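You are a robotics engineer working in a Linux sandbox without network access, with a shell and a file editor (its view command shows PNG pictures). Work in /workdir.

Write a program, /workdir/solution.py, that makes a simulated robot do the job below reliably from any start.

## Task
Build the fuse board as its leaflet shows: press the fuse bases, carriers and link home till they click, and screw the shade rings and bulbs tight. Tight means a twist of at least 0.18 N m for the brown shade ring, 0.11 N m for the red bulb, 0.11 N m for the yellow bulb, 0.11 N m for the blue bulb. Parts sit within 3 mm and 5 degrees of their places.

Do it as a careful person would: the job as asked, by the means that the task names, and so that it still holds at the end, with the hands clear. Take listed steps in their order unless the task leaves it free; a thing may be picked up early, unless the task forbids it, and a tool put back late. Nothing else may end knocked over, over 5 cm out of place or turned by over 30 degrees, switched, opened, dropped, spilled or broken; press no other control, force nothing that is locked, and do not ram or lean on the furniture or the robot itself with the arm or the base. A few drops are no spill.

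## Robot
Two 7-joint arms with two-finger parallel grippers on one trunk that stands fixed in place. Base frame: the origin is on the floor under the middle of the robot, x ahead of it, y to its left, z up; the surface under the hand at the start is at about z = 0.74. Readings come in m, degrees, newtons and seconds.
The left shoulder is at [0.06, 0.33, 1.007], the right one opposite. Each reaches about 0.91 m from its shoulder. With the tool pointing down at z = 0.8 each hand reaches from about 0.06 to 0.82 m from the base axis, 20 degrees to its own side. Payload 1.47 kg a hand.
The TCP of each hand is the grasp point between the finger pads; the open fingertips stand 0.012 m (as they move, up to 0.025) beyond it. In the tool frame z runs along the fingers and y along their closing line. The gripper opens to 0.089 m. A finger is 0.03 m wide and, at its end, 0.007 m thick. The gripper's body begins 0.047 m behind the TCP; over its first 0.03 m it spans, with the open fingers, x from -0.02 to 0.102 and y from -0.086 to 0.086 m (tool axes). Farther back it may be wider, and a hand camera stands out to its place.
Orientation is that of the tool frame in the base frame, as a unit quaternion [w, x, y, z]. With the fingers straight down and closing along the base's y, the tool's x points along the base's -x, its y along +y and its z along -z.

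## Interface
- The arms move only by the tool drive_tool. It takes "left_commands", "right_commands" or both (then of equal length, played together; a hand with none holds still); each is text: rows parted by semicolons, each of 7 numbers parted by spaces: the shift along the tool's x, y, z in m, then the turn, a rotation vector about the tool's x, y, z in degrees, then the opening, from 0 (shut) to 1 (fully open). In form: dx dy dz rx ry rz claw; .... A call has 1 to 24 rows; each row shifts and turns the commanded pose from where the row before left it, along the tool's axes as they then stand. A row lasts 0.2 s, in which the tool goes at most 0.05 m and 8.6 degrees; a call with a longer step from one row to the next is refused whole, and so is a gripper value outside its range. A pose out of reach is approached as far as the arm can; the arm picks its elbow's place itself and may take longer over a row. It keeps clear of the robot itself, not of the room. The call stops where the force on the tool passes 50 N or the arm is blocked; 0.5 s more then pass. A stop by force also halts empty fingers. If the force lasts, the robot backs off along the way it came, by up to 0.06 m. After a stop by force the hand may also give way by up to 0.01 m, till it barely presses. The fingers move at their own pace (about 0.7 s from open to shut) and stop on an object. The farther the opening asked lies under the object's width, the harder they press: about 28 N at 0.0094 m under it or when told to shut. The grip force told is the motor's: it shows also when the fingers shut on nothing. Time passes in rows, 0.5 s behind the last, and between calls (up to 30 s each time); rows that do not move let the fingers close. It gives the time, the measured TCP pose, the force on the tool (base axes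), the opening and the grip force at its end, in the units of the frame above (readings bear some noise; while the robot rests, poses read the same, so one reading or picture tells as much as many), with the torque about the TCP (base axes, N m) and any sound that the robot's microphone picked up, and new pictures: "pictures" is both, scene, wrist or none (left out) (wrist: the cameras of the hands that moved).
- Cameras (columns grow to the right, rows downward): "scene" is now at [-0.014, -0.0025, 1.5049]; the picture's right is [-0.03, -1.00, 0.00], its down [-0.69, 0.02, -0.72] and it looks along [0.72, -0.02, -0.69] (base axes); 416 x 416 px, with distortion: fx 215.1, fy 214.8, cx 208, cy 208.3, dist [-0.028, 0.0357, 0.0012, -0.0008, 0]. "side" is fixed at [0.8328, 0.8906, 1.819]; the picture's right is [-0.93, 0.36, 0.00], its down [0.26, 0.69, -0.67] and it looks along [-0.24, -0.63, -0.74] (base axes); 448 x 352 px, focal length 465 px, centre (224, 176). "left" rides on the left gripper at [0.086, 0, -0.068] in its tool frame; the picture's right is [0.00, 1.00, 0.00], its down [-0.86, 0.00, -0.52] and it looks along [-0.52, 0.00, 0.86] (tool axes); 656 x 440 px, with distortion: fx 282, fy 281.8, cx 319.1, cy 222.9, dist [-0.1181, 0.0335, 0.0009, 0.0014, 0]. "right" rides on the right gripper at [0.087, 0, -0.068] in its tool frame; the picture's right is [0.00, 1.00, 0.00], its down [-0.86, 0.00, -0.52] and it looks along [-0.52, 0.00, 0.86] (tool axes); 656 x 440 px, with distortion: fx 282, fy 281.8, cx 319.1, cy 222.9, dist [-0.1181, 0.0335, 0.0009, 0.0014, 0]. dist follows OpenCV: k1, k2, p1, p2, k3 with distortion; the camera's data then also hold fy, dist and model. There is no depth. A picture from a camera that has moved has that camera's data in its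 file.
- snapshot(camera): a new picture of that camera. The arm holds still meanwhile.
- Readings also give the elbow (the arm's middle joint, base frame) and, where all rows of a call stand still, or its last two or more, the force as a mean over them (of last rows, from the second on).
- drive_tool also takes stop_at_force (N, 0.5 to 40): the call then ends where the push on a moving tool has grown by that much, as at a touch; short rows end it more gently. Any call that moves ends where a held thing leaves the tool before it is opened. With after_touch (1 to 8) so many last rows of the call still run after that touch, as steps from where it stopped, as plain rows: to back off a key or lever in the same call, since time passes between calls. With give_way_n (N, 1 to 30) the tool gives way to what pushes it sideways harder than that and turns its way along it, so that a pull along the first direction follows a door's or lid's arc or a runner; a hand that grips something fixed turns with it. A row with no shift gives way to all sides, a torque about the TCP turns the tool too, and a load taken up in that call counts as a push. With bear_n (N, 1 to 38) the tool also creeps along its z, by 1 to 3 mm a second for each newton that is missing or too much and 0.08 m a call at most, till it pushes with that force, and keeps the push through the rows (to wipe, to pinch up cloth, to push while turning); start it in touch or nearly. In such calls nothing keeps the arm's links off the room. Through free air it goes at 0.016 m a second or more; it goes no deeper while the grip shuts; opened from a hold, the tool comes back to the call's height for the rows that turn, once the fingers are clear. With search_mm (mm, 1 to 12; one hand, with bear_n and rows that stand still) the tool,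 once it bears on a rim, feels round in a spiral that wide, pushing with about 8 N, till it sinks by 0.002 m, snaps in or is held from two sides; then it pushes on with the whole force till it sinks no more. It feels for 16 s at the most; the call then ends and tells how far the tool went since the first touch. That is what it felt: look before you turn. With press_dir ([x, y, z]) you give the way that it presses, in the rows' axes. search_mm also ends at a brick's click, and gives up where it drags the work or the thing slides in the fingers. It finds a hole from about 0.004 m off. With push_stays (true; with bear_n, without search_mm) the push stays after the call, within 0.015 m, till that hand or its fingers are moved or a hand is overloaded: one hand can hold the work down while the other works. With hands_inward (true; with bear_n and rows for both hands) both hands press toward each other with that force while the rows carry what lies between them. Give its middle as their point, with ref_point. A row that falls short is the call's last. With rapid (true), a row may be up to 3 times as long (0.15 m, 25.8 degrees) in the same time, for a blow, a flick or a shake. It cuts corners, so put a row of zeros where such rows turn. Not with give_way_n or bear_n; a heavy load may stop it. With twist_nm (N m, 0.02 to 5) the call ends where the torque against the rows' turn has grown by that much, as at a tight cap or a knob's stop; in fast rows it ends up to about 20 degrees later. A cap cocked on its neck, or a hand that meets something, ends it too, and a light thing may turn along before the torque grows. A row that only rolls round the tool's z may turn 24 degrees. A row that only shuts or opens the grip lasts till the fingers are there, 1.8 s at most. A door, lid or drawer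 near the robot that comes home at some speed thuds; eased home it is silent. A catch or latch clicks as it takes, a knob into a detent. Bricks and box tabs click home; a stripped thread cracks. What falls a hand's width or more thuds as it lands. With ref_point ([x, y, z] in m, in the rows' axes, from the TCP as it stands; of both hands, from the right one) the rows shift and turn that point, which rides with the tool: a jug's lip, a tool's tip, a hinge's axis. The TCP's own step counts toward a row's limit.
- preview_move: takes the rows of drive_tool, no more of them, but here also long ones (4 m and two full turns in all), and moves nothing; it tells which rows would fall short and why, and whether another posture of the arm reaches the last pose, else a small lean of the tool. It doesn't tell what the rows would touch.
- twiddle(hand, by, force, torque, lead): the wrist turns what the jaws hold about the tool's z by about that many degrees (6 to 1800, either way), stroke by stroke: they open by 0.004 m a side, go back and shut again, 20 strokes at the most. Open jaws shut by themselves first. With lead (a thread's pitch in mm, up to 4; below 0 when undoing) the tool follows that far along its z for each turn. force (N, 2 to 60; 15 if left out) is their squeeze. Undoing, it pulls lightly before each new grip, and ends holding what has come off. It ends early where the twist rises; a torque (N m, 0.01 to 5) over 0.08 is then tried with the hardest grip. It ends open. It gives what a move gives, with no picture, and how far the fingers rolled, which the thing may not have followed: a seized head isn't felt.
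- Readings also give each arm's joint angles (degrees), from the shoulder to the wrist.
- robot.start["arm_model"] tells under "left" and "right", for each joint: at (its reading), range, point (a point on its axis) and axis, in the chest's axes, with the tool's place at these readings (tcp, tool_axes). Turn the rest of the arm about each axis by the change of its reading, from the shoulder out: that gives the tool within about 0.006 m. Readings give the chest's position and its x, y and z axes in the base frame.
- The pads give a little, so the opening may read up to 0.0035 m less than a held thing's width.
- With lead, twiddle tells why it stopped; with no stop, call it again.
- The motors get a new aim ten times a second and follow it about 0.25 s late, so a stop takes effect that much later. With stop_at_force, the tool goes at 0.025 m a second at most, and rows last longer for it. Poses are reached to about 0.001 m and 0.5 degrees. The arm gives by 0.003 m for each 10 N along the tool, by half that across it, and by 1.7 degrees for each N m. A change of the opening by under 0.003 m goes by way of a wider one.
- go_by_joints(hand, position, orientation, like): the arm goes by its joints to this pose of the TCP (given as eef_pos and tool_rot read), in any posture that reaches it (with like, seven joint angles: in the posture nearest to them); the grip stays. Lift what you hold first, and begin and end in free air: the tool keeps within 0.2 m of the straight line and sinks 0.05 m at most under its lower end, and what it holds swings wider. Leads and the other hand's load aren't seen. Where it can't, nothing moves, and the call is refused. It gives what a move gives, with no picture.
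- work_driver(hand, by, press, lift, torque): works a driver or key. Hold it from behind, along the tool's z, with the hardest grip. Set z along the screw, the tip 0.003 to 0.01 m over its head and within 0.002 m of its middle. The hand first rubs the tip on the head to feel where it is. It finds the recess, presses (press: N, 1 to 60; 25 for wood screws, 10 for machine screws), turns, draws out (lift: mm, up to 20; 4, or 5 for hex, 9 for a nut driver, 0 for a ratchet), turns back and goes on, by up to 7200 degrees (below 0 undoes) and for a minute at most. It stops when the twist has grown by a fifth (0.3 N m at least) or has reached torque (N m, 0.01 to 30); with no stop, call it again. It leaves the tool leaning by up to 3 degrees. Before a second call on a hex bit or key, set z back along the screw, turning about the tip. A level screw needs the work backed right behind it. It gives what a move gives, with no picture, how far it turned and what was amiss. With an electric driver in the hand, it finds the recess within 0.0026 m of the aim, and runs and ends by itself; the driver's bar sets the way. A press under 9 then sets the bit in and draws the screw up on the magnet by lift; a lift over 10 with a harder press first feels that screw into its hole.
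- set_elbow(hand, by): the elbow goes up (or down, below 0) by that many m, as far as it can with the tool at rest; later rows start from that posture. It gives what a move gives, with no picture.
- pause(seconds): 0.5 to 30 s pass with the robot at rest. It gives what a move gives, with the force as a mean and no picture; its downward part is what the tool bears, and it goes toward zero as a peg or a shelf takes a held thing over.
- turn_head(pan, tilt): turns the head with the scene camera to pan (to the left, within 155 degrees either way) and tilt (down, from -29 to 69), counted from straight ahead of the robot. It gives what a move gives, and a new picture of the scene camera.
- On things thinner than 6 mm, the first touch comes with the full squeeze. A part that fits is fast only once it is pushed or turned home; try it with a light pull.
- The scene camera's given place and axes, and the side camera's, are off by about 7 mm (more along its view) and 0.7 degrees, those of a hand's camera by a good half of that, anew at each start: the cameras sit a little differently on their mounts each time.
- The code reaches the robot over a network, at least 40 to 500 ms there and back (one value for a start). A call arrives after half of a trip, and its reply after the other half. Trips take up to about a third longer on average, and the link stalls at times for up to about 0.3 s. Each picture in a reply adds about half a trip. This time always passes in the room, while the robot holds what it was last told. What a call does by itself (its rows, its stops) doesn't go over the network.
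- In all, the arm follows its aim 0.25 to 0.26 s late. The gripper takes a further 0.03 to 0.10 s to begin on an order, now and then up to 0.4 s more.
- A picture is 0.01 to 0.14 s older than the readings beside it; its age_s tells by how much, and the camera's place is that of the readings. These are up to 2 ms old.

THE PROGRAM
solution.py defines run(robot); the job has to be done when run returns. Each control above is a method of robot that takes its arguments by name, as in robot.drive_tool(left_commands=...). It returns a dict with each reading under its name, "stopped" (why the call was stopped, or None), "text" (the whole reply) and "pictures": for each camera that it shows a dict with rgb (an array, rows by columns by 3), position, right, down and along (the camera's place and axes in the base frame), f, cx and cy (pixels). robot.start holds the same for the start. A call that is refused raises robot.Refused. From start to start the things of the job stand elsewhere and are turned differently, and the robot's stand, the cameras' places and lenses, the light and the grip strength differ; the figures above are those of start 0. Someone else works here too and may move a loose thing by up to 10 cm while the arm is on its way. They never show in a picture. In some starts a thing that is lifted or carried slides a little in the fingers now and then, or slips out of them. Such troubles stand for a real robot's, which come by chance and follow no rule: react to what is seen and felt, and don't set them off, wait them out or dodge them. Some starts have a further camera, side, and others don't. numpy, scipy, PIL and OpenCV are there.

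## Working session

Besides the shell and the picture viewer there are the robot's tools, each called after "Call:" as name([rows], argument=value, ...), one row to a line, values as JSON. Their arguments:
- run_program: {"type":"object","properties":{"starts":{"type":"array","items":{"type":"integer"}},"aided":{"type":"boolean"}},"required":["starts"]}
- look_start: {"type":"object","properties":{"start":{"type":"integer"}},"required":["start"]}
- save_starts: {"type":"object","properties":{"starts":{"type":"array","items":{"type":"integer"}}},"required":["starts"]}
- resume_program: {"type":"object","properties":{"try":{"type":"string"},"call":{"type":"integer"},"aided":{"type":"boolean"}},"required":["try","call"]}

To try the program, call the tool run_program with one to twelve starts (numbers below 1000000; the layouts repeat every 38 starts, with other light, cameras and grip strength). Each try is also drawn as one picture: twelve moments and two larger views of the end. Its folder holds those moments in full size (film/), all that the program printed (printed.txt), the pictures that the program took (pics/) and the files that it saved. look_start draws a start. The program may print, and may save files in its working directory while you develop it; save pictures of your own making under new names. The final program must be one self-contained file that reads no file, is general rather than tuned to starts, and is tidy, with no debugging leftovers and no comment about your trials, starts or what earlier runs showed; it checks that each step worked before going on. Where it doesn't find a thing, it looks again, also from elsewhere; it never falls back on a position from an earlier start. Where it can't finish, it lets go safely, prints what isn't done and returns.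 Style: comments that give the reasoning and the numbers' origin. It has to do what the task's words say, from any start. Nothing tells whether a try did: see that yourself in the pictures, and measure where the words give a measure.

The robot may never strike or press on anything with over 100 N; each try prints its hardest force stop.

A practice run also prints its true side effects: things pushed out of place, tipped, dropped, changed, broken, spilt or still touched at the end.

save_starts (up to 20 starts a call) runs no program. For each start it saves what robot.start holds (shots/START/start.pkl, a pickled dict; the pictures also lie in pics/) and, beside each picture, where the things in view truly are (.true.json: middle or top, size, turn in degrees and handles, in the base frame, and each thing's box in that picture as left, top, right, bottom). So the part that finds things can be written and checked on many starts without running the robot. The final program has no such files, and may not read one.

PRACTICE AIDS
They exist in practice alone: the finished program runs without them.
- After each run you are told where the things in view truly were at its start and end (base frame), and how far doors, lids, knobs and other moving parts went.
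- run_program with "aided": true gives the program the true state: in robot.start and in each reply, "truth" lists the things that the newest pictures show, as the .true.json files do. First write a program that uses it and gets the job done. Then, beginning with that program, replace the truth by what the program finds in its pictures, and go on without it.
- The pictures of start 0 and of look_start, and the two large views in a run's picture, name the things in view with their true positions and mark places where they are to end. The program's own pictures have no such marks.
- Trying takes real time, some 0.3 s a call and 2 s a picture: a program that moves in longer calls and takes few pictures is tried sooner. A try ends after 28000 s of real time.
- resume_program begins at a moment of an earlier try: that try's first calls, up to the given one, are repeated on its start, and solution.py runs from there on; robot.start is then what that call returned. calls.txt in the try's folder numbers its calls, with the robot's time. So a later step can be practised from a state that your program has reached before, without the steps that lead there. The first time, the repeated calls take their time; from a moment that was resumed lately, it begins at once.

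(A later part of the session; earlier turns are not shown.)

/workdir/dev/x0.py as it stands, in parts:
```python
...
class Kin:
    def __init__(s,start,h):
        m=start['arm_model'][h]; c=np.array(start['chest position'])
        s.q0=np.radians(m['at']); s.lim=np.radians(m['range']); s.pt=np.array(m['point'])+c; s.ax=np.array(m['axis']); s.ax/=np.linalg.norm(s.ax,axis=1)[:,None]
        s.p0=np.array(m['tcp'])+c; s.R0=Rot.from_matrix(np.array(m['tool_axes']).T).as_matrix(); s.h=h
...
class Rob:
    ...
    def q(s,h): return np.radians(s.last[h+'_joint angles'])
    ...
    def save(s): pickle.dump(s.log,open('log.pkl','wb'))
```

Call:
run_program(starts=[0], aided=true)

```text
start 0: the program ran to its end; ended at 180 s after 98 calls; force stops 0; side effects: none; picture: runs/006_start0/film.png
truly, at the start (base frame, m): cream lamp dome middle [0.548, -0.21, 0.764], turned 90.0 degrees; cream lamp dome middle [0.62, -0.446, 0.752], turned 136.0 degrees; cream lamp dome middle [0.466, -0.328, 0.758], turned -65.0 degrees; large fuse base middle [0.542, 0.322, 0.767], turned -87.0 degrees; large fuse carrier middle [0.657, 0.268, 0.768], turned 157.0 degrees; brown shade ring middle [0.407, -0.103, 0.746], turned -6.0 degrees; red bulb middle [0.792, -0.141, 0.789], turned 171.0 degrees; medium fuse base middle [0.464, 0.079, 0.76], turned -111.0 degrees; medium fuse carrier middle [0.681, 0.39, 0.766], turned 91.0 degrees; brown shade ring middle [0.719, -0.447, 0.746], turned -38.0 degrees; yellow bulb middle [0.573, -0.295, 0.789], turned 54.0 degrees; small fuse base middle [0.546, 0.38, 0.763], turned 87.0 degrees; small fuse carrier middle [0.777, 0.377, 0.764], turned -100.0 degrees; brown shade ring middle [0.617, -0.226, 0.758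], turned -89.0 degrees; blue bulb middle [0.798, -0.241, 0.789], turned 164.0 degrees; black neutral link middle [0.593, 0.261, 0.763], turned 65.0 degrees
truly, at the end (base frame, m): cream lamp dome middle [0.548, -0.21, 0.764], turned 90.0 degrees; cream lamp dome middle [0.62, -0.446, 0.752], turned 136.0 degrees; cream lamp dome middle [0.466, -0.328, 0.758], turned -65.0 degrees; large fuse base middle [0.542, 0.322, 0.767], turned -87.0 degrees; large fuse carrier middle [0.657, 0.268, 0.768], turned 157.0 degrees; brown shade ring middle [0.407, -0.103, 0.746], turned -6.0 degrees; red bulb middle [0.792, -0.141, 0.789], turned 171.0 degrees; medium fuse base middle [0.464, 0.079, 0.76], turned -111.0 degrees; medium fuse carrier middle [0.681, 0.39, 0.766], turned 91.0 degrees; brown shade ring middle [0.719, -0.447, 0.746], turned -38.0 degrees; yellow bulb middle [0.573, -0.295, 0.789], turned 54.0 degrees; small fuse base middle [0.546, 0.38, 0.763], turned 87.0 degrees; small fuse carrier middle [0.777, 0.377, 0.764], turned -100.0 degrees; brown shade ring middle [0.617, -0.226, 0.758], turned -89.0 degrees; blue bulb middle [0.798, -0.241, 0.789], turned 164.0 degrees; black neutral link middle [0.593, 0.261, 0.763], turned 65.0 degrees
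, -4.5, 113.5, 0.8, 58.0, 127.0]
parts t 141.2 [0.5035, -0.2394, 0.9143] [0.17, 0.172, 0.97, -0.032] F [-0.3, -0.3, -0.7] T [0.03, 0.0, -0.01] gap 0.0889 0.0 q [16.0, -8.6, -1.2, 141.0, -21.6, 33.0, -128.4]
parts t 144.8 [0.6057, -0.2868, 0.9169] [-0.168, 0.255, 0.951, 0.042] F [0.5, -0.4, 0.1] T [-0.01, -0.02, -0.01] gap 0.0889 0.1 q [-1.6, 32.0, 2.5, 79.9, 8.5, 85.5, -151.1]
parts t 148.6 [0.559, -0.2563, 0.9256] [-0.001, 0.642, 0.767, 0.001] F [-0.2, 0.4, -1.4] T [0.01, 0.02, -0.01] gap 0.0889 0.0 q [11.4, 8.9, -3.2, 113.1, 0.8, 58.0, -92.3]
parts t 155.3 [0.7183, -0.2529, 0.9254] [0.0, -0.5, 0.866, -0.001] F [-1.1, -0.4, 0.1] T [-0.01, 0.0, 0.01] gap 0.0889 0.1 q [7.5, 42.2, -1.3, 63.3, 0.9, 74.4, 126.3]
parts t 162.9 [0.6634, -0.2292, 0.9141] [0.172, 0.173, 0.969, -0.029] F [-0.4, -0.1, 0.5] T [-0.02, -0.02, 0.03] gap 0.0889 0.0 q [10.4, 19.1, 1.8, 107.1, -18.0, 37.9, -135.1]
no ik [ 0.76606657 -0.27659655  0.91664909]
parts t 166.4 [0.7193, -0.2468, 0.9254] [-0.001, 0.643, 0.766, 0.0] F [-0.1, -0.5, -0.4] T [0.01, -0.02, 0.01] gap 0.0889 0.1 q [6.8, 42.9, 0.6, 62.0, -0.3, 75.1, -92.7]
 t 169.1 [0.4494, -0.2001, 1.0001] [0.001, -0.002, 1.0, 0.003] F [-0.6, 1.1, 0.0] T [0.0, -0.03, -0.02] gap 0.0889 0.1 q [16.1, -12.6, 2.0, 124.8, 0.7, 67.6, -162.4]
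   >>  ["right joints allow a turn about the tool's z of: [330.0, -20.0]"]
line t 170.7 [0.4995, -0.3022, 0.9003] [-0.001, 0.175, 0.984, -0.002] F [0.4, 0.2, -0.1] T [0.01, -0.02, -0.04] gap 0.0889 0.0 q [8.6, -0.7, -4.9, 129.3, -0.3, 51.5, -156.0]
   >>  ["right joints allow a turn about the tool's z of: [350.0, -30.0]"]
line t 172.4 [0.6002, -0.4187, 0.9002] [0.0, 0.423, 0.906, -0.001] F [0.6, 0.0, 0.1] T [0.04, 0.0, 0.0] gap 0.0889 0.0 q [0.9, 18.7, -11.4, 104.6, 4.2, 57.2, -142.1]
   >>  ["right joints allow a turn about the tool's z of: [300.0, -80.0]"]
line t 174.2 [0.7008, -0.4201, 0.9006] [0.002, 0.708, 0.707, 0.001] F [0.0, 0.3, 0.8] T [-0.01, 0.03, -0.04] gap 0.0889 0.1 q [3.6, 39.7, -17.3, 73.3, 11.7, 68.5, -104.1]
   >>  ["right joints allow a turn about the tool's z of: [260.0, -120.0]"]
line t 177.1 [0.5981, -0.0007, 0.9004] [0.001, 0.708, 0.706, -0.002] F [-0.5, 0.0, 0.0] T [0.03, 0.02, -0.03] gap 0.0889 0.0 q [39.5, 35.5, -11.1, 79.0, 6.8, 66.3, -62.1]
   >>  ["right joints allow a turn about the tool's z of: [350.0, -30.0]"]
line t 180.3 [0.6004, 0.0008, 0.9014] [0.001, -0.001, 1.0, 0.003] F [0.8, 0.4, 0.1] T [-0.02, -0.02, 0.02] gap 0.0889 0.1 q [28.2, 35.3, 4.5, 78.6, -2.6, 65.9, -147.3]
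```

```bash
cd /workdir; cut -c1-220 runs/006_start0/printed.txt | head -38; cat > tmp/v.py <<'E'
import pickle,numpy as np,cv2,sys
L=pickle.load(open(sys.argv[1],'rb'))
idx=range(len(L)) if len(sys.argv)<4 else eval(sys.argv[3])
nc=int(sys.argv[2])
ims=[]
for i in idx:
    p=L[i]; im=np.ascontiguousarray(p['rgb'][::-1,::-1,::-1]); w=1800//nc; im=cv2.resize(im,(w,w*440//656),interpolation=cv2.INTER_AREA if w<656 else cv2.INTER_CUBIC); cv2.putText(im,f"{i} {p.get('tag','')}",(3,15),0,0.5,(0,255,255),1); ims.append(im)
while len(ims)%nc: ims.append(ims[0]*0)
cv2.imwrite('/workdir/tmp/a.png',np.vstack([np.hstack(ims[i:i+nc]) for i in range(0,len(ims),nc)]))
E
python3 tmp/v.py runs/006_start0/log.pkl 6
```

```text
[  9.4 -34.5   0.  134.2   0.   80.3 164.4]
 t 6.8 [0.36, -0.28, 1.0494] [0.0, -0.218, 0.976, 0.002] F [-0.3, -0.1, -0.3] T [-0.02, -0.01, 0.03] gap 0.0889 0.1 q [8.2, -34.5, 0.8, 134.3, 0.7, 80.2, 163.6]
board t 10.1 [0.6185, 0.02, 0.988] [0.0, 0.002, 1.0, 0.0] F [-0.4, -0.3, -0.1] T [0.0, 0.0, 0.01] gap 0.0889 0.0 q [28.5, 35.2, 0.8, 64.5, -0.4, 80.3, -151.0]
no ik [0.71013137 0.02       0.97729512]
board t 13.6 [0.567, 0.0196, 0.9453] [0.172, 0.0, 0.985, 0.0] F [-0.7, 0.6, 0.6] T [0.0, -0.04, -0.01] gap 0.0889 0.1 q [36.6, 14.1, -2.2, 108.5, -15.9, 42.0, -135.1]
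board t 17.0 [0.632, 0.0133, 0.9604] [0.0, -0.342, 0.94, 0.002] F [-0.4, 0.0, 0.0] T [0.02, 0.04, -0.03] gap 0.0889 0.1 q [29.5, 39.6, -0.7, 61.8, 0.3, 78.7, -111.2]
board t 20.5 [0.6402, 0.0089, 0.9607] [0.0, -0.706, 0.708, 0.001] F [0.1, 0.6, -0.1] T [0.02, -0.01, 0.02] gap 0.0889 0.2 q [29.4, 42.6, -0.7, 56.9, 0.4, 80.6, -61.3]
board t 27.1 [0.6351, 0.0292, 0.9602] [0.0, 0.5, 0.866, 0.0] F [0.5, 0.2, -0.3] T [0.04, 0.0, 0.04] gap 0.0889 0.1 q [29.5, 38.0, -3.1, 64.5, 1.9, 77.5, 146.6]
board t 30.4 [0.6421, 0.0303, 0.96] [0.0, 0.766, 0.643, 0.0] F [-0.3, 0.8, -0.1] T [-0.01, 0.0, -0.02] gap 0.0889 0.0 q [27.2, 39.8, 0.0, 61.6, -0.1, 78.6, 107.3]
board t 33.9 [0.5882, 0.0114, 0.9527] [-0.016, 0.981, 0.085, 0.173] F [-0.3, -0.9, -0.3] T [-0.01, -0.01, 0.0] gap 0.0889 0.3 q [32.8, 19.1, 2.7, 99.5, -20.1, 48.8, 56.9]
no ik [ 0.6401605  -0.04678777  0.92735327]
board t 40.9 [0.6368, 0.0766, 0.9318] [0.001, -0.001, 0.985, -0.173] F [0.0, -0.3, -0.1] T [-0.02, 0.0, 0.0] gap 0.0889 0.0 q [4.8, 28.9, 16.4, 88.4, 12.9, 57.7, -167.4]
parts t 49.4 [0.5778, 0.3027, 0.9254] [0.0, 0.499, 0.866, 0.002] F [0.1, 0.4, -0.3] T [-0.03, 0.02, 0.04] gap 0.0889 0.1 q [4.1, 11.4, -1.0, 109.9, 0.0, 58.6, 123.2]
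parts t 52.6 [0.5712, 0.2769, 0.9231] [-0.051, 0.816, 0.572, 0.072] F [-0.7, 0.9, 0.8] T [0.03, -0.02, -0.02] gap 0.0889 0.0 q [6.4, 9.6, 3.5, 113.5, -12.7, 55.8, 87.0]
parts t 59.8 [0.6262, 0.3269, 0.9167] [-0.169, -0.254, 0.951, -0.044] F [0.1, 0.2, -0.1] T [-0.03, 0.02, 0.01] gap 0.0889 0.1 q [-5.6, 37.4, 3.3, 71.3, 7.0, 89.4, -154.0]
parts t 63.5 [0.5792, 0.2966, 0.9254] [-0.001, -0.643, 0.766, -0.002] F [0.2, -0.5, 0.1] T [0.01, 0.0, 0.0] gap 0.0889 0.0 q [3.6, 11.7, 0.0, 109.5, 0.3, 58.7, -96.6]
parts t 70.2 [0.718, 0.3329, 0.9257] [0.0, 0.501, 0.866, -0.001] F [0.2, 0.0, -0.3] T [0.0, -0.01, 0.03] gap 0.0889 0.1 q [0.0, 40.9, -0.5, 65.3, 0.5, 73.8, 119.4]
parts t 73.5 [0.7114, 0.3063, 0.9237] [-0.051, 0.815, 0.572, 0.072] F [0.2, -0.4, 0.5] T [0.0, 0.02, 0.0] gap 0.0889 0.0 q [5.8, 36.4, -0.8, 74.1, -10.1, 67.2, 79.0]
no ik [0.76606657 0.35659655 0.91664909]
parts t 79.6 [0.7195, 0.3267, 0.9257] [0.001, -0.643, 0.765, 0.0] F [-0.6, 0.7, 0.3] T [-0.01, 0.01, 0.02] gap 0.0889 0.2 q [-0.6, 41.2, 1.4, 65.0, -1.1, 73.7, -99.1]
board t 94.2 [0.6181, 0.0198, 0.9878] [0.001, -0.002, 1.0, 0.0] F [-0.1, 0.1, -0.4] T [-0.02, 0.01, 0.01] gap 0.0889 0.1 q [30.1, 41.7, 3.9, 54.0, -2.6, 84.3, -146.9]
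no ik [0.71013137 0.02       0.97729512]
board t 97.8 [0.5671, 0.0197, 0.9452] [0.171, 0.002, 0.985, 0.0] F [0.8, -0.2, 1.1] T [-0.04, 0.01, 0.0] gap 0.0889 0.1 q [37.7, 18.5, 0.3, 102.1, -17.3, 45.0, -131.1]
board t 101.4 [0.6316, 0.0272, 0.9604] [0.002, 0.34, 0.94, -0.001] F [0.1, -0.6, -0.5] T [0.0, 0.03, 0.0] gap 0.0889 0.1 q [32.5, 46.4, -0.9, 50.5, 0.5, 83.0, -108.4]
board t 104.9 [0.64, 0.0307, 0.9604] [0.001, 0.707, 0.707, 0.0] F [0.1, -0.4, -0.3] T [0.02, -0.02, 0.01] gap 0.0889 0.1 q [33.0, 50.9, -2.7, 42.6, 2.0, 86.5, -58.9]
board t 111.4 [0.6351, 0.0111, 0.9598] [0.0, -0.501, 0.866, 0.0] F [0.0, 0.5, 0.1] T [-0.02, -0.04, -0.02] gap 0.0889 0.0 q [31.1, 44.3, -0.8, 54.2, 0.5, 81.5, 150.3]
board t 114.8 [0.6418, 0.0092, 0.9602] [0.0, 0.766, -0.643, 0.0] F [0.1, -0.3, 0.0] T [0.0, 0.04, 0.01] gap 0.0889 0.0 q [29.6, 46.2, 1.3, 50.8, -1.0, 83.0, 110.6]
board t 118.3 [0.5881, 0.0295, 0.9527] [0.016, 0.981, -0.086, 0.174] F [-0.1, -0.2, 0.2] T [-0.01, 0.05, 0.01] gap 0.0889 0.1 q [38.1, 23.9, 0.5, 92.4, -19.5, 51.8, 59.1]
no ik [0.6401605  0.08678777 0.92735327]
board t 125.4 [0.6364, -0.0365, 0.9315] [-0.001, 0.0, 0.985, 0.173] F [-0.3, 0.1, 1.3] T [0.0, -0.01, -0.03] gap 0.0889 0.0 q [18.0, 30.9, 4.4, 84.0, 19.0, 59.2, -167.3]
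parts t 133.6 [0.5582, -0.2629, 0.9257] [-0.001, -0.501, 0.866, 0.0] F [-0.5, -0.1, 0.3] T [-0.04, -0.01, 0.02] gap 0.0889 0.0 q [11.9, 8.6, -4.5, 113.5, 0.8, 58.0, 127.0]
parts t 141.2 [0.5035, -0.2394, 0.9143] [0.17, 0.172, 0.97, -0.032] F [-0.3, -0.3, -0.7] T [0.03, 0.0, -0.01] gap 0.0889 0.0 q [16.0, -8.6, -1.2, 141.0, -21.6, 33.0, -128.4]
parts t 144.8 [0.6057, -0.2868, 0.9169] [-0.168, 0.255, 0.951, 0.042] F [0.5, -0.4, 0.1] T [-0.01, -0.02, -0.01] gap 0.0889 0.1 q [-1.6, 32.0, 2.5, 79.9, 8.5, 85.5, -151.1]
parts t 148.6 [0.559, -0.2563, 0.9256] [-0.001, 0.642, 0.767, 0.001] F [-0.2, 0.4, -1.4] T [0.01, 0.02, -0.01] gap 0.0889 0.0 q [11.4, 8.9, -3.2, 113.1, 0.8, 58.0, -92.3]
parts t 155.3 [0.7183, -0.2529, 0.9254] [0.0, -0.5, 0.866, -0.001] F [-1.1, -0.4, 0.1] T [-0.01, 0.0, 0.01] gap 0.0889 0.1 q [7.5, 42.2, -1.3, 63.3, 0.9, 74.4, 126.3]
parts t 162.9 [0.6634, -0.2292, 0.9141] [0.172, 0.173, 0.969, -0.029] F [-0.4, -0.1, 0.5] T [-0.02, -0.02, 0.03] gap 0.0889 0.0 q [10.4, 19.1, 1.8, 107.1, -18.0, 37.9, -135.1]
no ik [ 0.76606657 -0.27659655  0.91664909]
parts t 166.4 [0.7193, -0.2468, 0.9254] [-0.001, 0.643, 0.766, 0.0] F [-0.1, -0.5, -0.4] T [0.01, -0.02, 0.01] gap 0.0889 0.1 q [6.8, 42.9, 0.6, 62.0, -0.3, 75.1, -92.7]
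```

View /workdir/tmp/a.png

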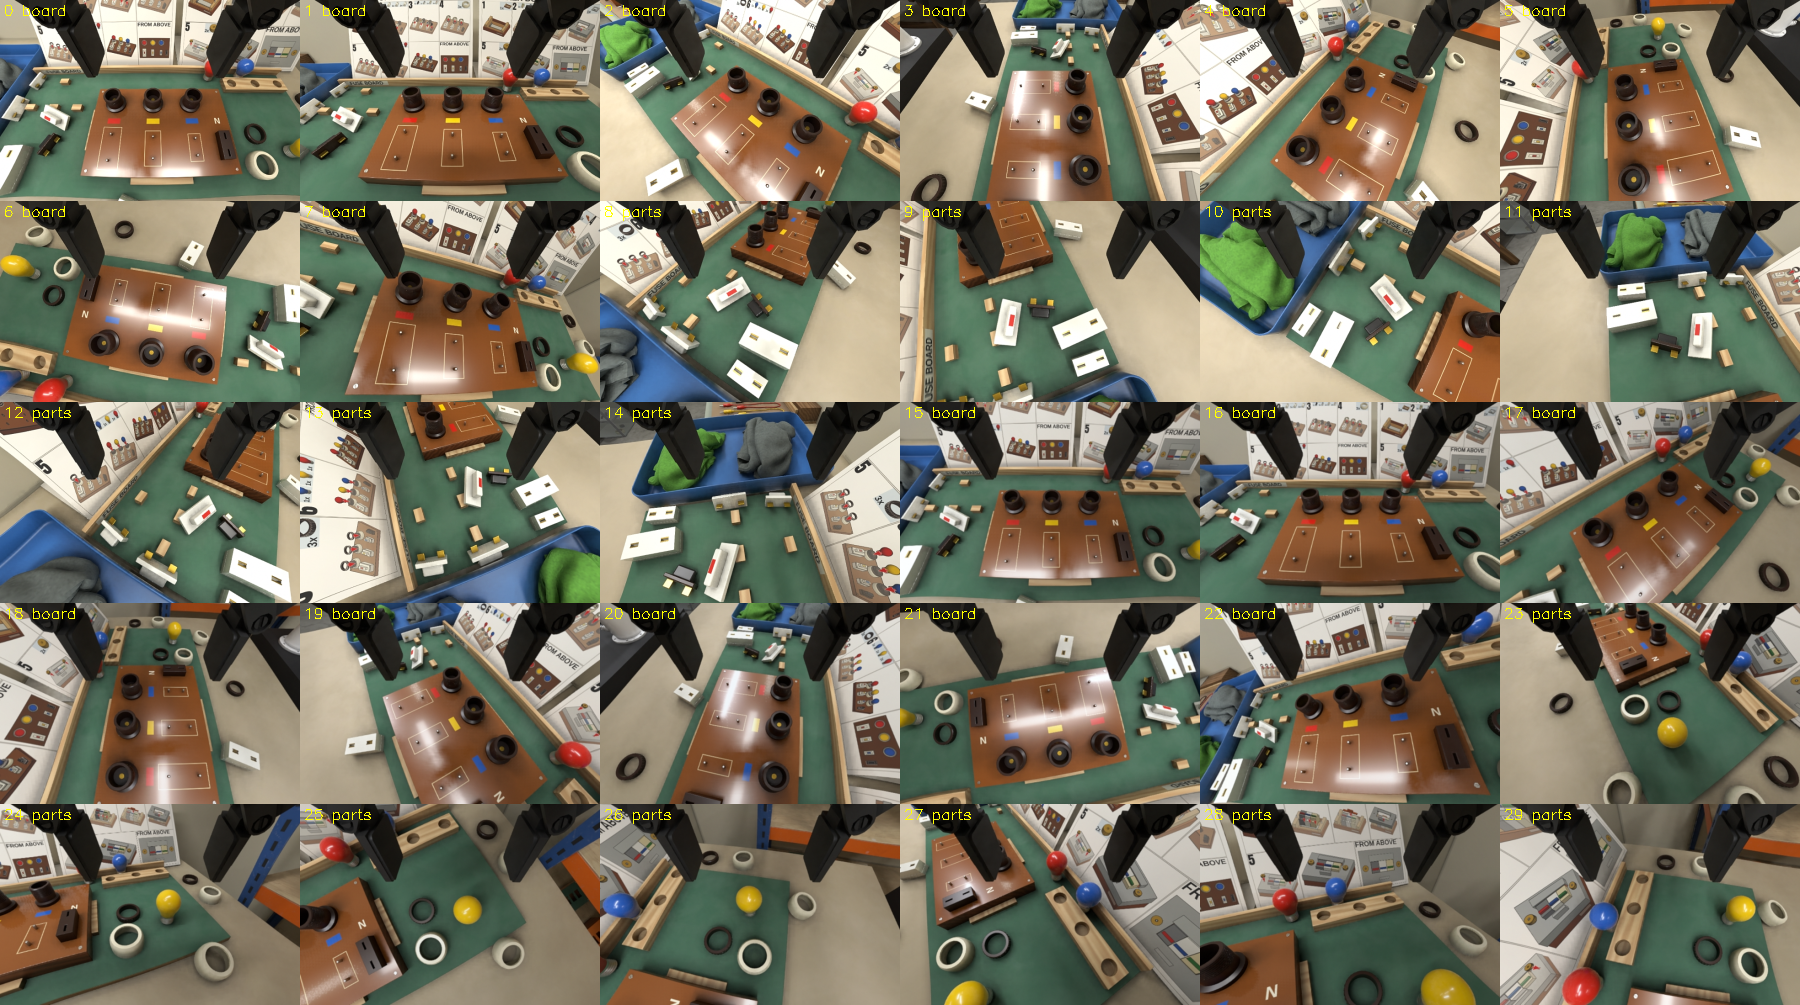

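```bash
cd /workdir; cat > dev/cam0.py <<'E'
import numpy as np, cv2, pickle
from scipy.spatial.transform import Rotation as Rot
def rot(v): return cv2.Rodrigues(np.asarray(v,float))[0]
class View:
    def __init__(s,p,m=np.zeros(6)):
        s.p=p; s.rgb=p['rgb']; U,_,V=np.linalg.svd(np.column_stack([p['right'],p['down'],p['along']])); s.R0=U@V; s.c0=np.array(p['position'])
        s.K0=np.array([p['f'],p.get('fy',p['f']),p['cx'],p['cy']]); s.d0=np.array(p.get('dist',np.zeros(5)),float); s.set(m); s.hand=p.get('hand')
    def set(s,m):
        s.R=s.R0@rot(m[:3]); s.c=s.c0+s.R0@m[3:6]; s.K=s.K0.copy(); s.d=s.d0.copy()
        if len(m)>6: s.K=s.K0+np.array([m[6],m[6],m[7],m[8]]); s.d[0]+=m[9]; s.d[1]+=m[10]
    def proj(s,P):
        Q=(P-s.c)@s.R; z=np.maximum(Q[...,2],1e-3); x=Q[...,0]/z; y=Q[...,1]/z; r2=np.minimum(x*x+y*y,4)
        k1,k2,p1,p2,_=s.d; g=1+k1*r2+k2*r2*r2
        return np.stack([s.K[0]*(x*g+2*p1*x*y+p2*(r2+2*x*x))+s.K[2], s.K[1]*(y*g+p1*(r2+2*y*y)+2*p2*x*y)+s.K[3]],-1)
    def ray(s,uv):
        K=np.array([[s.K[0],0,s.K[2]],[0,s.K[1],s.K[3]],[0,0,1]])
        x=cv2.undistortPointsIter(np.array(uv,float).reshape(-1,1,2),K,s.d,None,None,(3,30,1e-9)).reshape(-1,2)
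        d=np.c_[x,np.ones(len(x))]@s.R.T; return d/np.linalg.norm(d,axis=1)[:,None]
    def ortho(s,x0,x1,y0,y1,z,res):
        X,Y=np.meshgrid(np.arange(x1,x0,-res),np.arange(y1,y0,-res),indexing='ij')
        uv=s.proj(np.stack([X,Y,X*0+z],-1)).astype(np.float32)
        return cv2.remap(s.rgb,uv[...,0],uv[...,1],cv2.INTER_CUBIC)
def grid(im,x1,y1,res,step=0.02):
    im=np.ascontiguousarray(im[...,::-1])
    for x in np.arange(np.floor(x1/step)*step,x1-im.shape[0]*res,-step):
        r=int(round((x1-x)/res)); im[r,::6]=(0,255,255); cv2.putText(im,f'{x*1000:.0f}',(0,r),0,0.4,(255,255,255),1)
    for y in np.arange(np.floor(y1/step)*step,y1-im.shape[1]*res,-step):
        c=min(int(round((y1-y)/res)),im.shape[1]-1); im[::6,c]=(0,255,255); cv2.putText(im,f'{y*1000:.0f}',(c,12),0,0.4,(255,255,255),1)
    return im
E
cat > tmp/o.py <<'E'
import sys; sys.path.insert(0,'/workdir/dev')
from cam0 import *
L=pickle.load(open('runs/006_start0/log.pkl','rb'))
a=[View(L[i]).ortho(0.52,0.76,-0.16,0.20,0.776,0.00025) for i in (0,6)]
cv2.imwrite('tmp/a.png',grid((a[0]*.5+a[1]*.5).astype(np.uint8),0.76,0.20,0.00025))
E
python3 tmp/o.py
```

```text
(no output)
```

View /workdir/tmp/a.png

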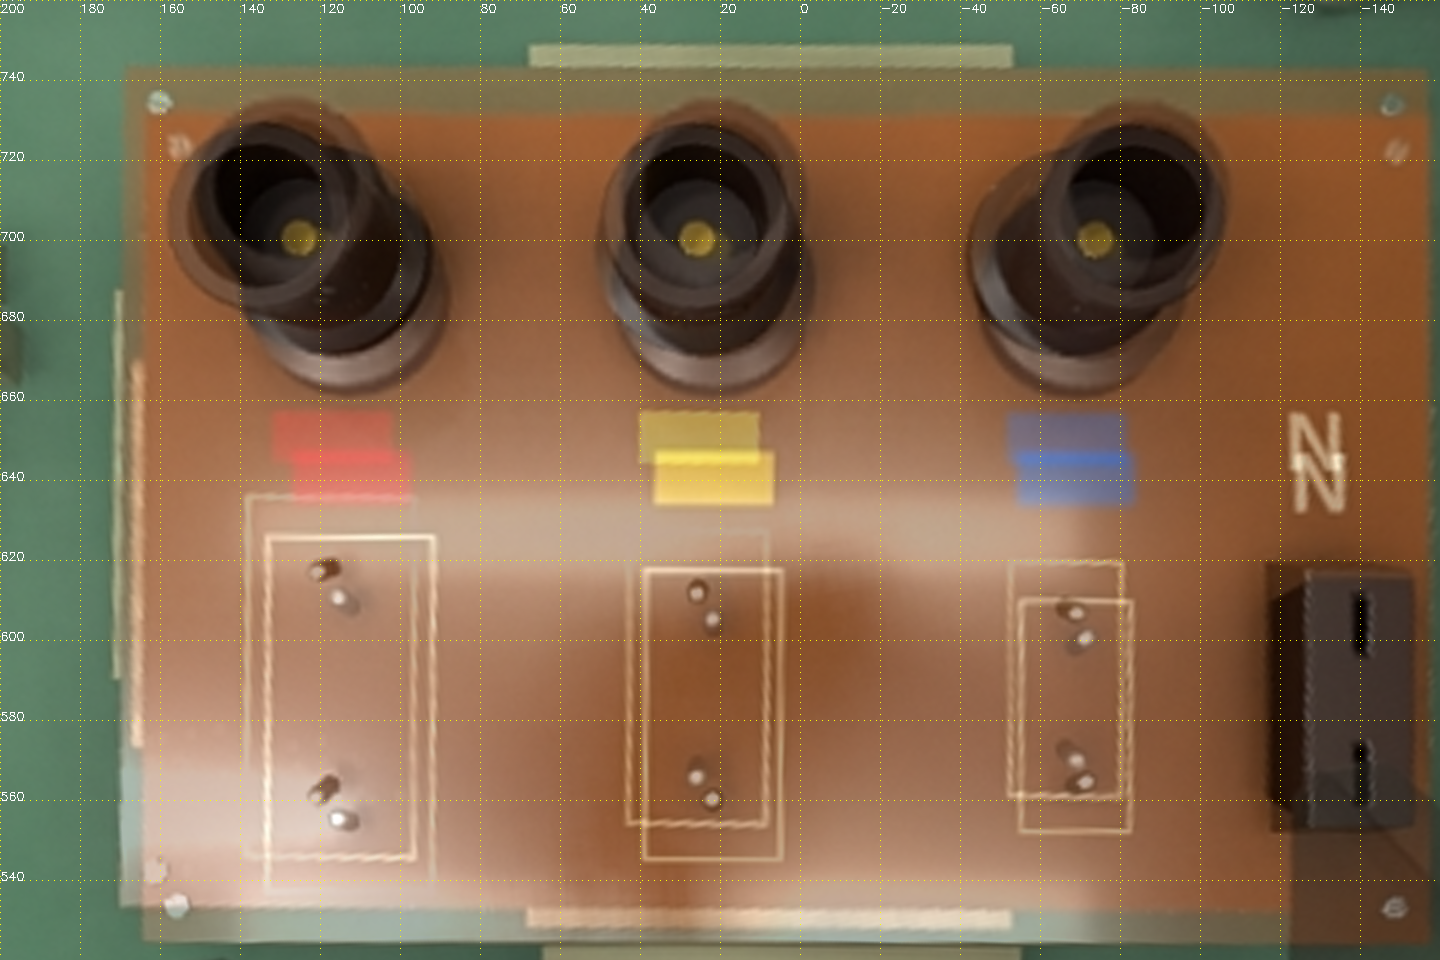

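```bash
cd /workdir; cat >> dev/cam0.py <<'E'
from scipy.optimize import least_squares
def sample(im,uv):
    uv=uv.astype(np.float32); sh=uv.shape[:-1]; n=int(np.prod(sh)); pad=(-n)%1000
    m=np.vstack([uv.reshape(-1,2),np.zeros((pad,2),np.float32)]).reshape(-1,1000,2)
    o=cv2.remap(im,m,None,cv2.INTER_LINEAR,borderMode=cv2.BORDER_REPLICATE)
    return o.reshape(-1,*im.shape[2:])[:n].reshape(*sh,*im.shape[2:])
FING=np.zeros((440,656),np.uint8)
for pl in ([(30,0),(180,0),(200,15),(236,112),(218,176),(186,176),(115,68),(60,50)],[(656,0),(490,0),(478,18),(438,112),(458,176),(490,176),(560,72),(656,20)]):
    cv2.fillPoly(FING,[np.array([(655-x,439-y) for x,y in pl])],1)
FING=cv2.dilate(FING,np.ones((15,15),np.uint8))
def measure(v,P,T,rad,ridge=None):
    if not hasattr(v,'f'): v.f=cv2.GaussianBlur(v.rgb.astype(np.float32),(0,0),0.6)
    uv=v.proj(P); t=v.proj(P+1e-4*T)-uv; t/=np.linalg.norm(t,axis=1)[:,None]+1e-12; n=np.c_[-t[:,1],t[:,0]]
    s=np.arange(-rad-2,rad+2.01,0.5)
    pr=sum(sample(v.f,uv[:,None]+k*t[:,None]+s[None,:,None]*n[:,None]) for k in(-1,0,1))/3
    g=np.linalg.norm(pr[:,5:-3]-pr[:,3:-5],axis=2)
    if ridge is not None:
        y=pr[...,1:].mean(2); rg=np.maximum(y[:,4:-4]-(y[:,:-8]+y[:,8:])/2-abs(y[:,:-8]-y[:,8:])/2,0); g=np.where(ridge[:,None],rg,g)
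    s=s[4:-4]; w=g*np.exp(-0.5*(s/rad)**2*1.5); pk=np.zeros_like(g,bool); pk[:,1:-1]=(g[:,1:-1]>=g[:,:-2])&(g[:,1:-1]>g[:,2:])
    k=np.clip(np.argmax(w*pk,1),1,len(s)-2); i=np.arange(len(k)); a,b,c=g[i,k-1],g[i,k],g[i,k+1]
    off=s[k]+0.5*np.clip(0.5*(a-c)/np.minimum(a-2*b+c,-1e-6),-1,1)
    ok=pk[i,k]&(uv[:,0]>6)&(uv[:,0]<v.rgb.shape[1]-6)&(uv[:,1]>6)&(uv[:,1]<v.rgb.shape[0]-6)&(((P-v.c)@v.R)[:,2]>0.03)
    if v.hand: ok&=sample(FING,uv)==0
    return uv+off[:,None]*n,n,b*ok
def seg(a,b,n):
    a=np.array(a,float);b=np.array(b,float); t=(np.arange(n)+.5)/n*0.9+0.05
    return a+t[:,None]*(b-a),np.tile((b-a)/np.linalg.norm(b-a),(n,1))
def rect(cx,cy,hx,hy,z,nx,ny):
    c=[(cx-hx,cy-hy,z),(cx+hx,cy-hy,z),(cx+hx,cy+hy,z),(cx-hx,cy+hy,z)]
    return [seg(c[i],c[(i+1)%4],nx if i%2==0 else ny) for i in range(4)]
def circ(cx,cy,r,z,n):
    a=np.arange(n)*2*np.pi/n; return [(np.c_[cx+r*np.cos(a),cy+r*np.sin(a),a*0+z],np.c_[-np.sin(a),np.cos(a),a*0])]
def cat(l): return np.vstack([a for a,b in l]),np.vstack([b for a,b in l])
E
cat > tmp/cal.py <<'E'
import sys; sys.path.insert(0,'/workdir/dev')
from cam0 import *
np.set_printoptions(suppress=True,precision=3,linewidth=170)
L=pickle.load(open('runs/006_start0/log.pkl','rb'))
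V=[View(p) for p in L if p['tag']=='board']
G=dict(x=634,y=7,z=776,yaw=0,bx=105,by=160, ox=-48,o1=108,o2=17,o3=-74,h1=45,w1=21,h2=36.5,w2=17.5,h3=29,w3=14.5,tx=12,tw=15,th=6.5,zo=0)
def model(g):
    l=[];
    for i in '123': l+=rect(g['ox'],g['o'+i],g['h'+i],g['w'+i],0,16,8)
    nr=len(cat(l)[0])
    for i in '123': l+=rect(g['tx'],g['o'+i],g['th'],g['tw'],0,3,6)
    nt=len(cat(l)[0])
    l+=rect(0,0,g['bx'],g['by'],g['zo'],20,30)
    P,T=cat(l); R=rot([0,0,np.radians(g['yaw'])])
    return (P@R.T+[g['x'],g['y'],g['z']])/1000,T@R.T,np.arange(len(P))<nr,np.arange(len(P))>=nt
keys=list(G); sc=np.array([1e-2]*3+[1e-3]*3+[1,1,1,.01,.01])
def run(x,nm,rads,fix=False):
  for rad in rads:
    def un(x):
        g=dict(zip(keys,x[:len(keys)])); m={'left':x[len(keys):][:nm]*sc[:nm],'right':x[len(keys):][nm:]*sc[:nm]}
        for v in V: v.set(m[v.hand])
        return model(g)
    P,T,rg,eb=un(x); M=[measure(v,P,T,rad,rg) for v in V]
    def f(x,sep=False):
        P=un(x)[0]; o=[(((v.proj(P)-m[0])*m[1]).sum(1)*np.where(eb,0.4,1))[m[2]>6] for v,m in zip(V,M)]
        if sep: return o
        return np.r_[np.concatenate(o),(x[4:len(keys)]-np.array([G[k] for k in keys[4:]]))*(10 if rad>5 else 0.01)]
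    r=least_squares(f,x,loss='cauchy',f_scale=rad/8,max_nfev=15); x=r.x
    print(rad,np.median(abs(r.fun)))
  print({k:round(float(a),2) for k,a in zip(keys,x)}); print(x[len(keys):].reshape(2,-1)); print([round(float(np.median(abs(o))),2) for o in f(x,True)])
  return x
x=run(np.r_[[G[k] for k in keys],np.zeros(12)],6,[14,12,10,7,4,3,2,2])
np.save('tmp/mount0.npy',x[len(keys):].reshape(2,6)*sc[:6])
x=run(np.r_[x[:len(keys)+6],np.zeros(5),x[-6:],np.zeros(5)],11,[2,2])
E
time python3 tmp/cal.py
```

```text
14 0.39352924659888633
12 0.38483470750681514
10 0.3701570835380604
7 0.33601767593503856
4 0.26260846157391504
3 0.22398167566860674
2 0.1687276695372578
2 0.15158309168077097
{'x': 632.64, 'y': 6.14, 'z': 781.71, 'yaw': 0.15, 'bx': 99.82, 'by': 154.93, 'ox': -45.0, 'o1': 105.22, 'o2': 18.15, 'o3': -69.06, 'h1': 42.63, 'w1': 19.75, 'h2': 34.62, 'w2': 16.28, 'h3': 27.67, 'w3': 13.15, 'tx': 11.94, 'tw': 14.24, 'th': 6.24, 'zo': -0.0}
[[-0.253 -0.17  -0.337  3.087  3.771  8.443]
 [ 0.532 -0.556 -0.74   0.42   5.793  6.624]]
[0.12, 0.13, 0.19, 0.68, 0.68, 1.23, 0.24, 0.12, 0.1, 0.28, 0.06, 0.11, 0.12, 0.06, 0.11, 0.1]
2 0.14328127871550386
2 0.13959981315551373
{'x': 632.67, 'y': 6.34, 'z': 781.64, 'yaw': 0.17, 'bx': 99.96, 'by': 154.88, 'ox': -45.14, 'o1': 105.27, 'o2': 17.96, 'o3': -69.41, 'h1': 42.77, 'w1': 19.77, 'h2': 34.69, 'w2': 16.33, 'h3': 27.69, 'w3': 13.14, 'tx': 11.94, 'tw': 14.26, 'th': 6.25, 'zo': 0.11}
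[[ 0.776  0.332 -0.262  3.528  3.627  7.258  0.493  2.068 -3.112  1.687 -1.002]
 [ 1.777 -0.663 -0.727 -0.04   5.325  8.031 -1.954 -0.764 -4.059  0.846 -0.331]]
[0.15, 0.12, 0.21, 0.58, 0.64, 1.11, 0.23, 0.11, 0.08, 0.17, 0.08, 0.1, 0.1, 0.07, 0.1, 0.1]
real	0m10.961s
user	0m16.231s
sys	0m0.213s
```

```bash
cd /workdir; python3 - <<'E'
s=open('tmp/cal.py').read()
s=s.replace("G=dict(x=634,y=7,z=776,yaw=0,bx=105,by=160, ox=-48,o1=108,o2=17,o3=-74,h1=45,w1=21,h2=36.5,w2=17.5,h3=29,w3=14.5,tx=12,tw=15,th=6.5,zo=0)","G=dict(x=634,y=6,z=777,yaw=0,bx=102,by=158, ox=-46,o1=107.5,o2=18.5,o3=-70.5,h1=43.5,w1=20.2,h2=35.3,w2=16.6,h3=28.2,w3=13.4,tx=12.2,tw=14.5,th=6.4,zo=0)")
s=s.replace("r=least_squares(f,x,loss='cauchy',f_scale=rad/8,max_nfev=15)","r=least_squares(f,x,loss='cauchy',f_scale=rad/4,max_nfev=30)").replace("[14,12,10,7,4,3,2,2]","[14,14,12,12,10,10,7,7,7,5,5,4,3,2,2]").replace("(10 if rad>5 else 0.01)","(1 if rad>7 else 0.01)")
s+='''
P,T,_,_=model(dict(zip(keys,x)))
ims=[]
for v in V[2:6]:
    im=cv2.resize(v.rgb[...,::-1],None,fx=1.4,fy=1.4)
    for u in v.proj(P): cv2.circle(im,tuple(((u+.5)*1.4).astype(int)),1,(255,255,0),-1)
    ims.append(im)
cv2.imwrite('tmp/a.png',np.vstack([np.hstack(ims[:2]),np.hstack(ims[2:])]))
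'''
open('tmp/cal.py','w').write(s)
E
time python3 tmp/cal.py | tail -12
```

```text
2 0.2548613503601791
2 0.22983461502464095
{'x': 632.64, 'y': 5.8, 'z': 781.9, 'yaw': 0.12, 'bx': 100.62, 'by': 156.16, 'ox': -45.35, 'o1': 105.95, 'o2': 18.27, 'o3': -69.51, 'h1': 43.02, 'w1': 19.89, 'h2': 34.87, 'w2': 16.38, 'h3': 27.87, 'w3': 13.23, 'tx': 11.97, 'tw': 14.34, 'th': 6.27, 'zo': -0.22}
[[-0.156 -0.193 -0.107  2.607  4.299  6.574]
 [ 0.566 -0.574 -0.827  0.424  6.322  4.674]]
[0.2, 0.13, 0.19, 0.54, 0.4, 0.68, 0.54, 0.21, 0.15, 0.35, 0.12, 0.28, 0.22, 0.15, 0.3, 0.1]
2 0.2006213175926408
2 0.19327646027640785
{'x': 632.68, 'y': 6.2, 'z': 781.76, 'yaw': 0.16, 'bx': 100.25, 'by': 155.36, 'ox': -45.25, 'o1': 105.45, 'o2': 17.9, 'o3': -69.59, 'h1': 42.93, 'w1': 19.84, 'h2': 34.77, 'w2': 16.35, 'h3': 27.76, 'w3': 13.16, 'tx': 11.94, 'tw': 14.28, 'th': 6.26, 'zo': -0.07}
[[ 0.121  0.52  -0.104  2.965  4.207  5.998  1.164  2.427 -0.698  1.076 -0.673]
 [ 1.812 -0.651 -0.792 -0.197  5.579  7.302 -1.882 -0.872 -4.065  0.849 -0.312]]
[0.22, 0.13, 0.21, 0.57, 0.49, 0.74, 0.36, 0.16, 0.12, 0.21, 0.12, 0.18, 0.18, 0.12, 0.19, 0.09]
real	0m10.524s
user	0m15.616s
sys	0m0.110s
```

```bash
cd /workdir; cat > tmp/cal2.py <<'E'
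exec(open('tmp/cal.py').read().split("x=run(")[0])
g={'x': 632.68, 'y': 6.2, 'z': 781.76, 'yaw': 0.0, 'bx': 100., 'by': 155., 'ox': -45., 'o1': 105.2, 'o2': 18.1, 'o3': -69.1, 'h1': 42.7, 'w1': 19.8, 'h2': 34.7, 'w2': 16.3, 'h3': 27.7, 'w3': 13.15, 'tx': 11.94, 'tw': 14.28, 'th': 6.26, 'zo': 0}
P,T,rg,eb=model(g)
m0={'left':np.array([-0.253,-0.17,-0.337,3.087,3.771,8.443]),'right':np.array([ 0.532,-0.556,-0.74,0.42,5.793,6.624])}
for v in V:
    x=m0[v.hand].copy()
    for rad in [10,7,5,4,3,2,2]:
        v.set(x*sc[:6]); m=measure(v,P,T,rad,rg)
        def f(x):
            v.set(x*sc[:6]); return ((v.proj(P)-m[0])*m[1]).sum(1)[m[2]>6]
        r=least_squares(f,x,loss='cauchy',f_scale=rad/6); x=r.x
    rd=v.p['read']; h=v.hand; q=rd[h+'_tool_rot']; Rt=Rot.from_quat(q[1:]+q[:1]).as_matrix()
    d=(x-m0[h])
    print(h,x,round(np.median(abs(r.fun)),3),'world d',v.R0@d[:3],v.R0@d[3:], 'cam in tool',(v.c0-rd[h+'_eef_pos'])@Rt*1000)
E
python3 tmp/cal2.py
```

```text
left [-0.537 -0.111 -0.298  3.098  3.05   7.865] 0.125 world d [ 0.069 -0.284 -0.003] [-0.916  0.015  0.124] cam in tool [ 86.3    -0.145 -67.6  ]
left [-0.181 -0.145 -0.31   3.116  3.93   8.265] 0.077 world d [0.037 0.072 0.002] [-0.038  0.028  0.236] cam in tool [ 86.187  -0.5   -67.61 ]
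left [ 0.012 -0.264 -0.388  3.217  4.887  9.062] 0.073 world d [-0.253  0.134 -0.004] [0.894 0.918 0.048] cam in tool [ 86.45   -0.382 -67.92 ]
left [ 0.141 -0.231 -0.501  2.302  5.792  9.653] 0.094 world d [-0.394 -0.137  0.11 ] [0.787 2.354 0.012] cam in tool [ 87.003  -0.35  -67.824]
left [-0.096  0.155 -0.164  1.604  3.249  7.997] 0.087 world d [ 0.32  -0.24   0.019] [-1.623 -0.155  0.115] cam in tool [ 86.142   0.195 -67.8  ]
left [ 0.096  0.026 -0.276  0.925  3.67   8.178] 0.064 world d [ 0.309 -0.257  0.048] [-2.089  0.596  0.179] cam in tool [ 86.238   0.769 -68.1  ]
left [ 0.429 -0.025 -0.263  0.155  5.381  9.132] 0.087 world d [-0.036 -0.699 -0.045] [-2.194  2.593 -0.357] cam in tool [ 86.945   0.795 -68.056]
left [-0.114 -0.212 -0.221  3.238  4.236  8.415] 0.097 world d [ 0.024  0.09  -0.161] [0.383 0.233 0.198] cam in tool [ 86.344  -0.19  -67.729]
right [ 0.191 -0.501 -0.37  -0.099  5.002  5.913] 0.113 world d [ 0.239 -0.34  -0.288] [-1.043 -0.523  0.2  ] cam in tool [ 86.462   1.246 -66.773]
right [ 0.219 -0.67  -0.336  0.006  5.469  6.133] 0.061 world d [ 0.239 -0.314 -0.344] [-0.587 -0.412  0.059] cam in tool [ 86.885   1.312 -66.473]
right [ 0.227 -0.411 -0.265 -0.29   5.154  6.161] 0.069 world d [ 0.089 -0.472 -0.331] [-1.058 -0.041  0.065] cam in tool [ 87.102   0.864 -66.688]
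right [ 0.412 -0.483 -0.375  0.23   5.642  6.449] 0.094 world d [-0.12  -0.252 -0.274] [-0.19   0.219  0.072] cam in tool [ 88.106  -0.006 -66.825]
right [ 0.457 -0.927 -0.509  1.035  5.602  5.986] 0.1 world d [-0.034 -0.209 -0.389] [-0.778 -0.122  0.448] cam in tool [ 86.032   0.363 -66.5  ]
right [ 0.642 -0.474 -0.413 -0.016  6.119  6.505] 0.092 world d [-0.15   0.216 -0.237] [0.392 0.29  0.27 ] cam in tool [ 85.971  -0.41  -66.7  ]
right [ 0.942 -0.654 -0.364  0.67   6.75   6.498] 0.079 world d [-0.049 -0.408 -0.388] [-0.944 -0.086  0.31 ] cam in tool [ 86.778  -0.993 -66.506]
right [ 0.202 -0.598 -0.466  0.49   5.239  6.3  ] 0.1 world d [ 0.104 -0.222 -0.354] [-0.641  0.069  0.018] cam in tool [ 86.931   0.814 -66.427]
```

```bash
cd /workdir; cat > tmp/cal3.py <<'E'
import sys; sys.path.insert(0,'/workdir/dev')
from cam0 import *
np.set_printoptions(suppress=True,precision=2,linewidth=170)
L=pickle.load(open('runs/006_start0/log.pkl','rb'))
for h in ('left','right'):
    V=[View(p) for p in L if p['hand']==h]
    Rt=[Rot.from_quat(np.roll(v.p['read'][h+'_tool_rot'],-1)).as_matrix() for v in V]; pt=[np.array(v.p['read'][h+'_eef_pos']) for v in V]
    A=np.vstack([np.c_[R,np.eye(3)] for R in Rt]); b=np.concatenate([v.c0-p for v,p in zip(V,pt)])
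    x=np.linalg.lstsq(A,b,rcond=None)[0]; print(h,x*1000,np.std(A@x-b)*1000)
    Rm=Rot.from_matrix([R.T@v.R0 for R,v in zip(Rt,V)]); m=Rm.mean()
    print(m.as_matrix().round(4).tolist()); print((m.inv()*Rm).as_rotvec().T*1000)
E
python3 tmp/cal3.py
```

```text
left [ 86.56   0.13 -67.8    0.36  -0.37   0.1 ] 0.14659732222988053
[[0.0001, -0.8562, -0.5166], [1.0, 0.0001, 0.0], [-0.0, -0.5166, 0.8562]]
[[ 1.42  1.27  0.56 -1.02  1.56  0.51 -2.12  1.04  1.32 -1.22  0.17 -1.22 -0.17 -0.97 -1.13]
 [ 0.19  1.46  0.34  1.57 -1.05 -2.13  0.17  1.01 -0.99 -0.09  0.8   1.16 -1.47 -2.03  1.06]
 [ 0.32  0.54  0.54 -1.21 -0.21 -0.21 -0.27  0.84 -1.23 -1.23  0.84  0.95 -0.61  0.65  0.28]]
right [ 86.93   0.06 -67.14   0.22   1.    -0.49] 0.15226439453186097
[[-0.0002, -0.8563, -0.5164], [1.0, -0.0002, -0.0001], [-0.0, -0.5164, 0.8563]]
[[ 1.42  0.69  2.28 -0.28 -1.24 -1.49 -3.77  1.45 -1.01  1.58  0.49  0.23 -2.    1.04  0.61]
 [ 0.11 -0.17 -0.3  -2.53  1.55  1.79 -0.31 -0.31  0.92 -0.26  1.04 -2.88  2.19  0.42 -1.25]
 [ 0.88 -0.57  0.65 -2.42 -0.1  -0.23 -0.43  1.36  1.51 -0.27  1.47 -0.4   0.7  -0.64 -1.51]]
```

```bash
cd /workdir; cat > tmp/cal4.py <<'E'
exec(open('tmp/cal.py').read().split("keys=list")[0])
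G={'x': 632.68, 'y': 6.2, 'z': 781.76, 'yaw': 0.0, 'bx': 100., 'by': 155., 'ox': -45., 'o1': 105.2, 'o2': 18.1, 'o3': -69.1, 'h1': 42.7, 'w1': 19.8, 'h2': 34.7, 'w2': 16.3, 'h3': 27.7, 'w3': 13.15, 'tx': 11.94, 'tw': 14.28, 'th': 6.26, 'zo': 0}
keys=list(G); sc=np.array([1e-2]*3+[1e-3]*3+[1,1,1,.01,.01])
m0={'left':np.array([-0.253,-0.17,-0.337,3.087,3.771,8.443]),'right':np.array([ 0.532,-0.556,-0.74,0.42,5.793,6.624])}
VV=V
for h in m0:
  V=[v for v in VV if v.hand==h]
  for nm in(6,11):
    x=np.r_[[G[k] for k in keys],m0[h],np.zeros(nm-6),0,0]
    def un(x):
        for v in V: v.set(x[len(keys):-2]*sc[:nm])
        P,T,a,b=model(dict(zip(keys,x))); c=x[:3]/1000
        return (P-c)@rot([x[-2]/1000,x[-1]/1000,0]).T+c,T,a,b
    for rad in [7,5,4,3,2,2]:
        P,T,rg,eb=un(x); M=[measure(v,P,T,rad,rg) for v in V]
        def f(x,sep=False):
            P=un(x)[0]; o=[(((v.proj(P)-m[0])*m[1]).sum(1)*np.where(eb,0.4,1))[m[2]>6] for v,m in zip(V,M)]
            return o if sep else np.concatenate(o)
        r=least_squares(f,x,loss='soft_l1',f_scale=rad/8,max_nfev=30); x=r.x
    print(h,{k:round(float(a),2) for k,a in zip(keys,x)}); print(x[len(keys):]); print([round(float(np.median(abs(o))),2) for o in f(x,True)])
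    if nm==6: np.save(f'tmp/mount_{h}.npy',x[len(keys):-2]*sc[:nm])
E
python3 tmp/cal4.py
```

```text
left {'x': 633.01, 'y': 5.13, 'z': 781.88, 'yaw': 0.07, 'bx': 99.49, 'by': 154.23, 'ox': -44.95, 'o1': 104.52, 'o2': 17.86, 'o3': -68.89, 'h1': 42.47, 'w1': 19.67, 'h2': 34.44, 'w2': 16.18, 'h3': 27.55, 'w3': 13.07, 'tx': 11.76, 'tw': 14.13, 'th': 6.17, 'zo': -0.13}
[ 0.158 -0.053 -0.48   1.697  4.619 10.01  -0.849  3.973]
[0.11, 0.09, 0.12, 0.07, 0.07, 0.09, 0.09, 0.08]
left {'x': 633.02, 'y': 5.23, 'z': 781.82, 'yaw': 0.05, 'bx': 99.12, 'by': 153.51, 'ox': -44.79, 'o1': 104.14, 'o2': 17.76, 'o3': -68.75, 'h1': 42.29, 'w1': 19.57, 'h2': 34.36, 'w2': 16.15, 'h3': 27.44, 'w3': 13.01, 'tx': 11.74, 'tw': 14.07, 'th': 6.15, 'zo': -0.17}
[ 0.745 -0.195 -0.441  1.607  4.375  9.585  1.188 -0.484 -1.753  0.944 -0.398 -0.601  3.663]
[0.1, 0.08, 0.12, 0.07, 0.06, 0.09, 0.09, 0.08]
right {'x': 632.8, 'y': 6.49, 'z': 780.88, 'yaw': -0.02, 'bx': 99.36, 'by': 154.08, 'ox': -44.88, 'o1': 104.54, 'o2': 17.97, 'o3': -68.73, 'h1': 42.46, 'w1': 19.61, 'h2': 34.42, 'w2': 16.17, 'h3': 27.5, 'w3': 13.08, 'tx': 11.75, 'tw': 14.16, 'th': 6.21, 'zo': -0.0}
[ 0.54  -0.539 -0.295  0.113  5.213  8.594  0.971  4.714]
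[0.08, 0.15, 0.09, 0.08, 0.07, 0.1, 0.08, 0.08]
right {'x': 632.78, 'y': 6.53, 'z': 780.79, 'yaw': -0.1, 'bx': 99.15, 'by': 153.61, 'ox': -44.81, 'o1': 104.38, 'o2': 17.94, 'o3': -68.69, 'h1': 42.34, 'w1': 19.54, 'h2': 34.4, 'w2': 16.17, 'h3': 27.46, 'w3': 13.05, 'tx': 11.75, 'tw': 14.13, 'th': 6.2, 'zo': 0.05}
[ 1.376 -0.843 -0.168 -0.276  4.795  8.785  0.148 -1.25  -2.703  0.846 -0.236  1.825  4.007]
[0.07, 0.14, 0.1, 0.08, 0.08, 0.09, 0.07, 0.08]
```

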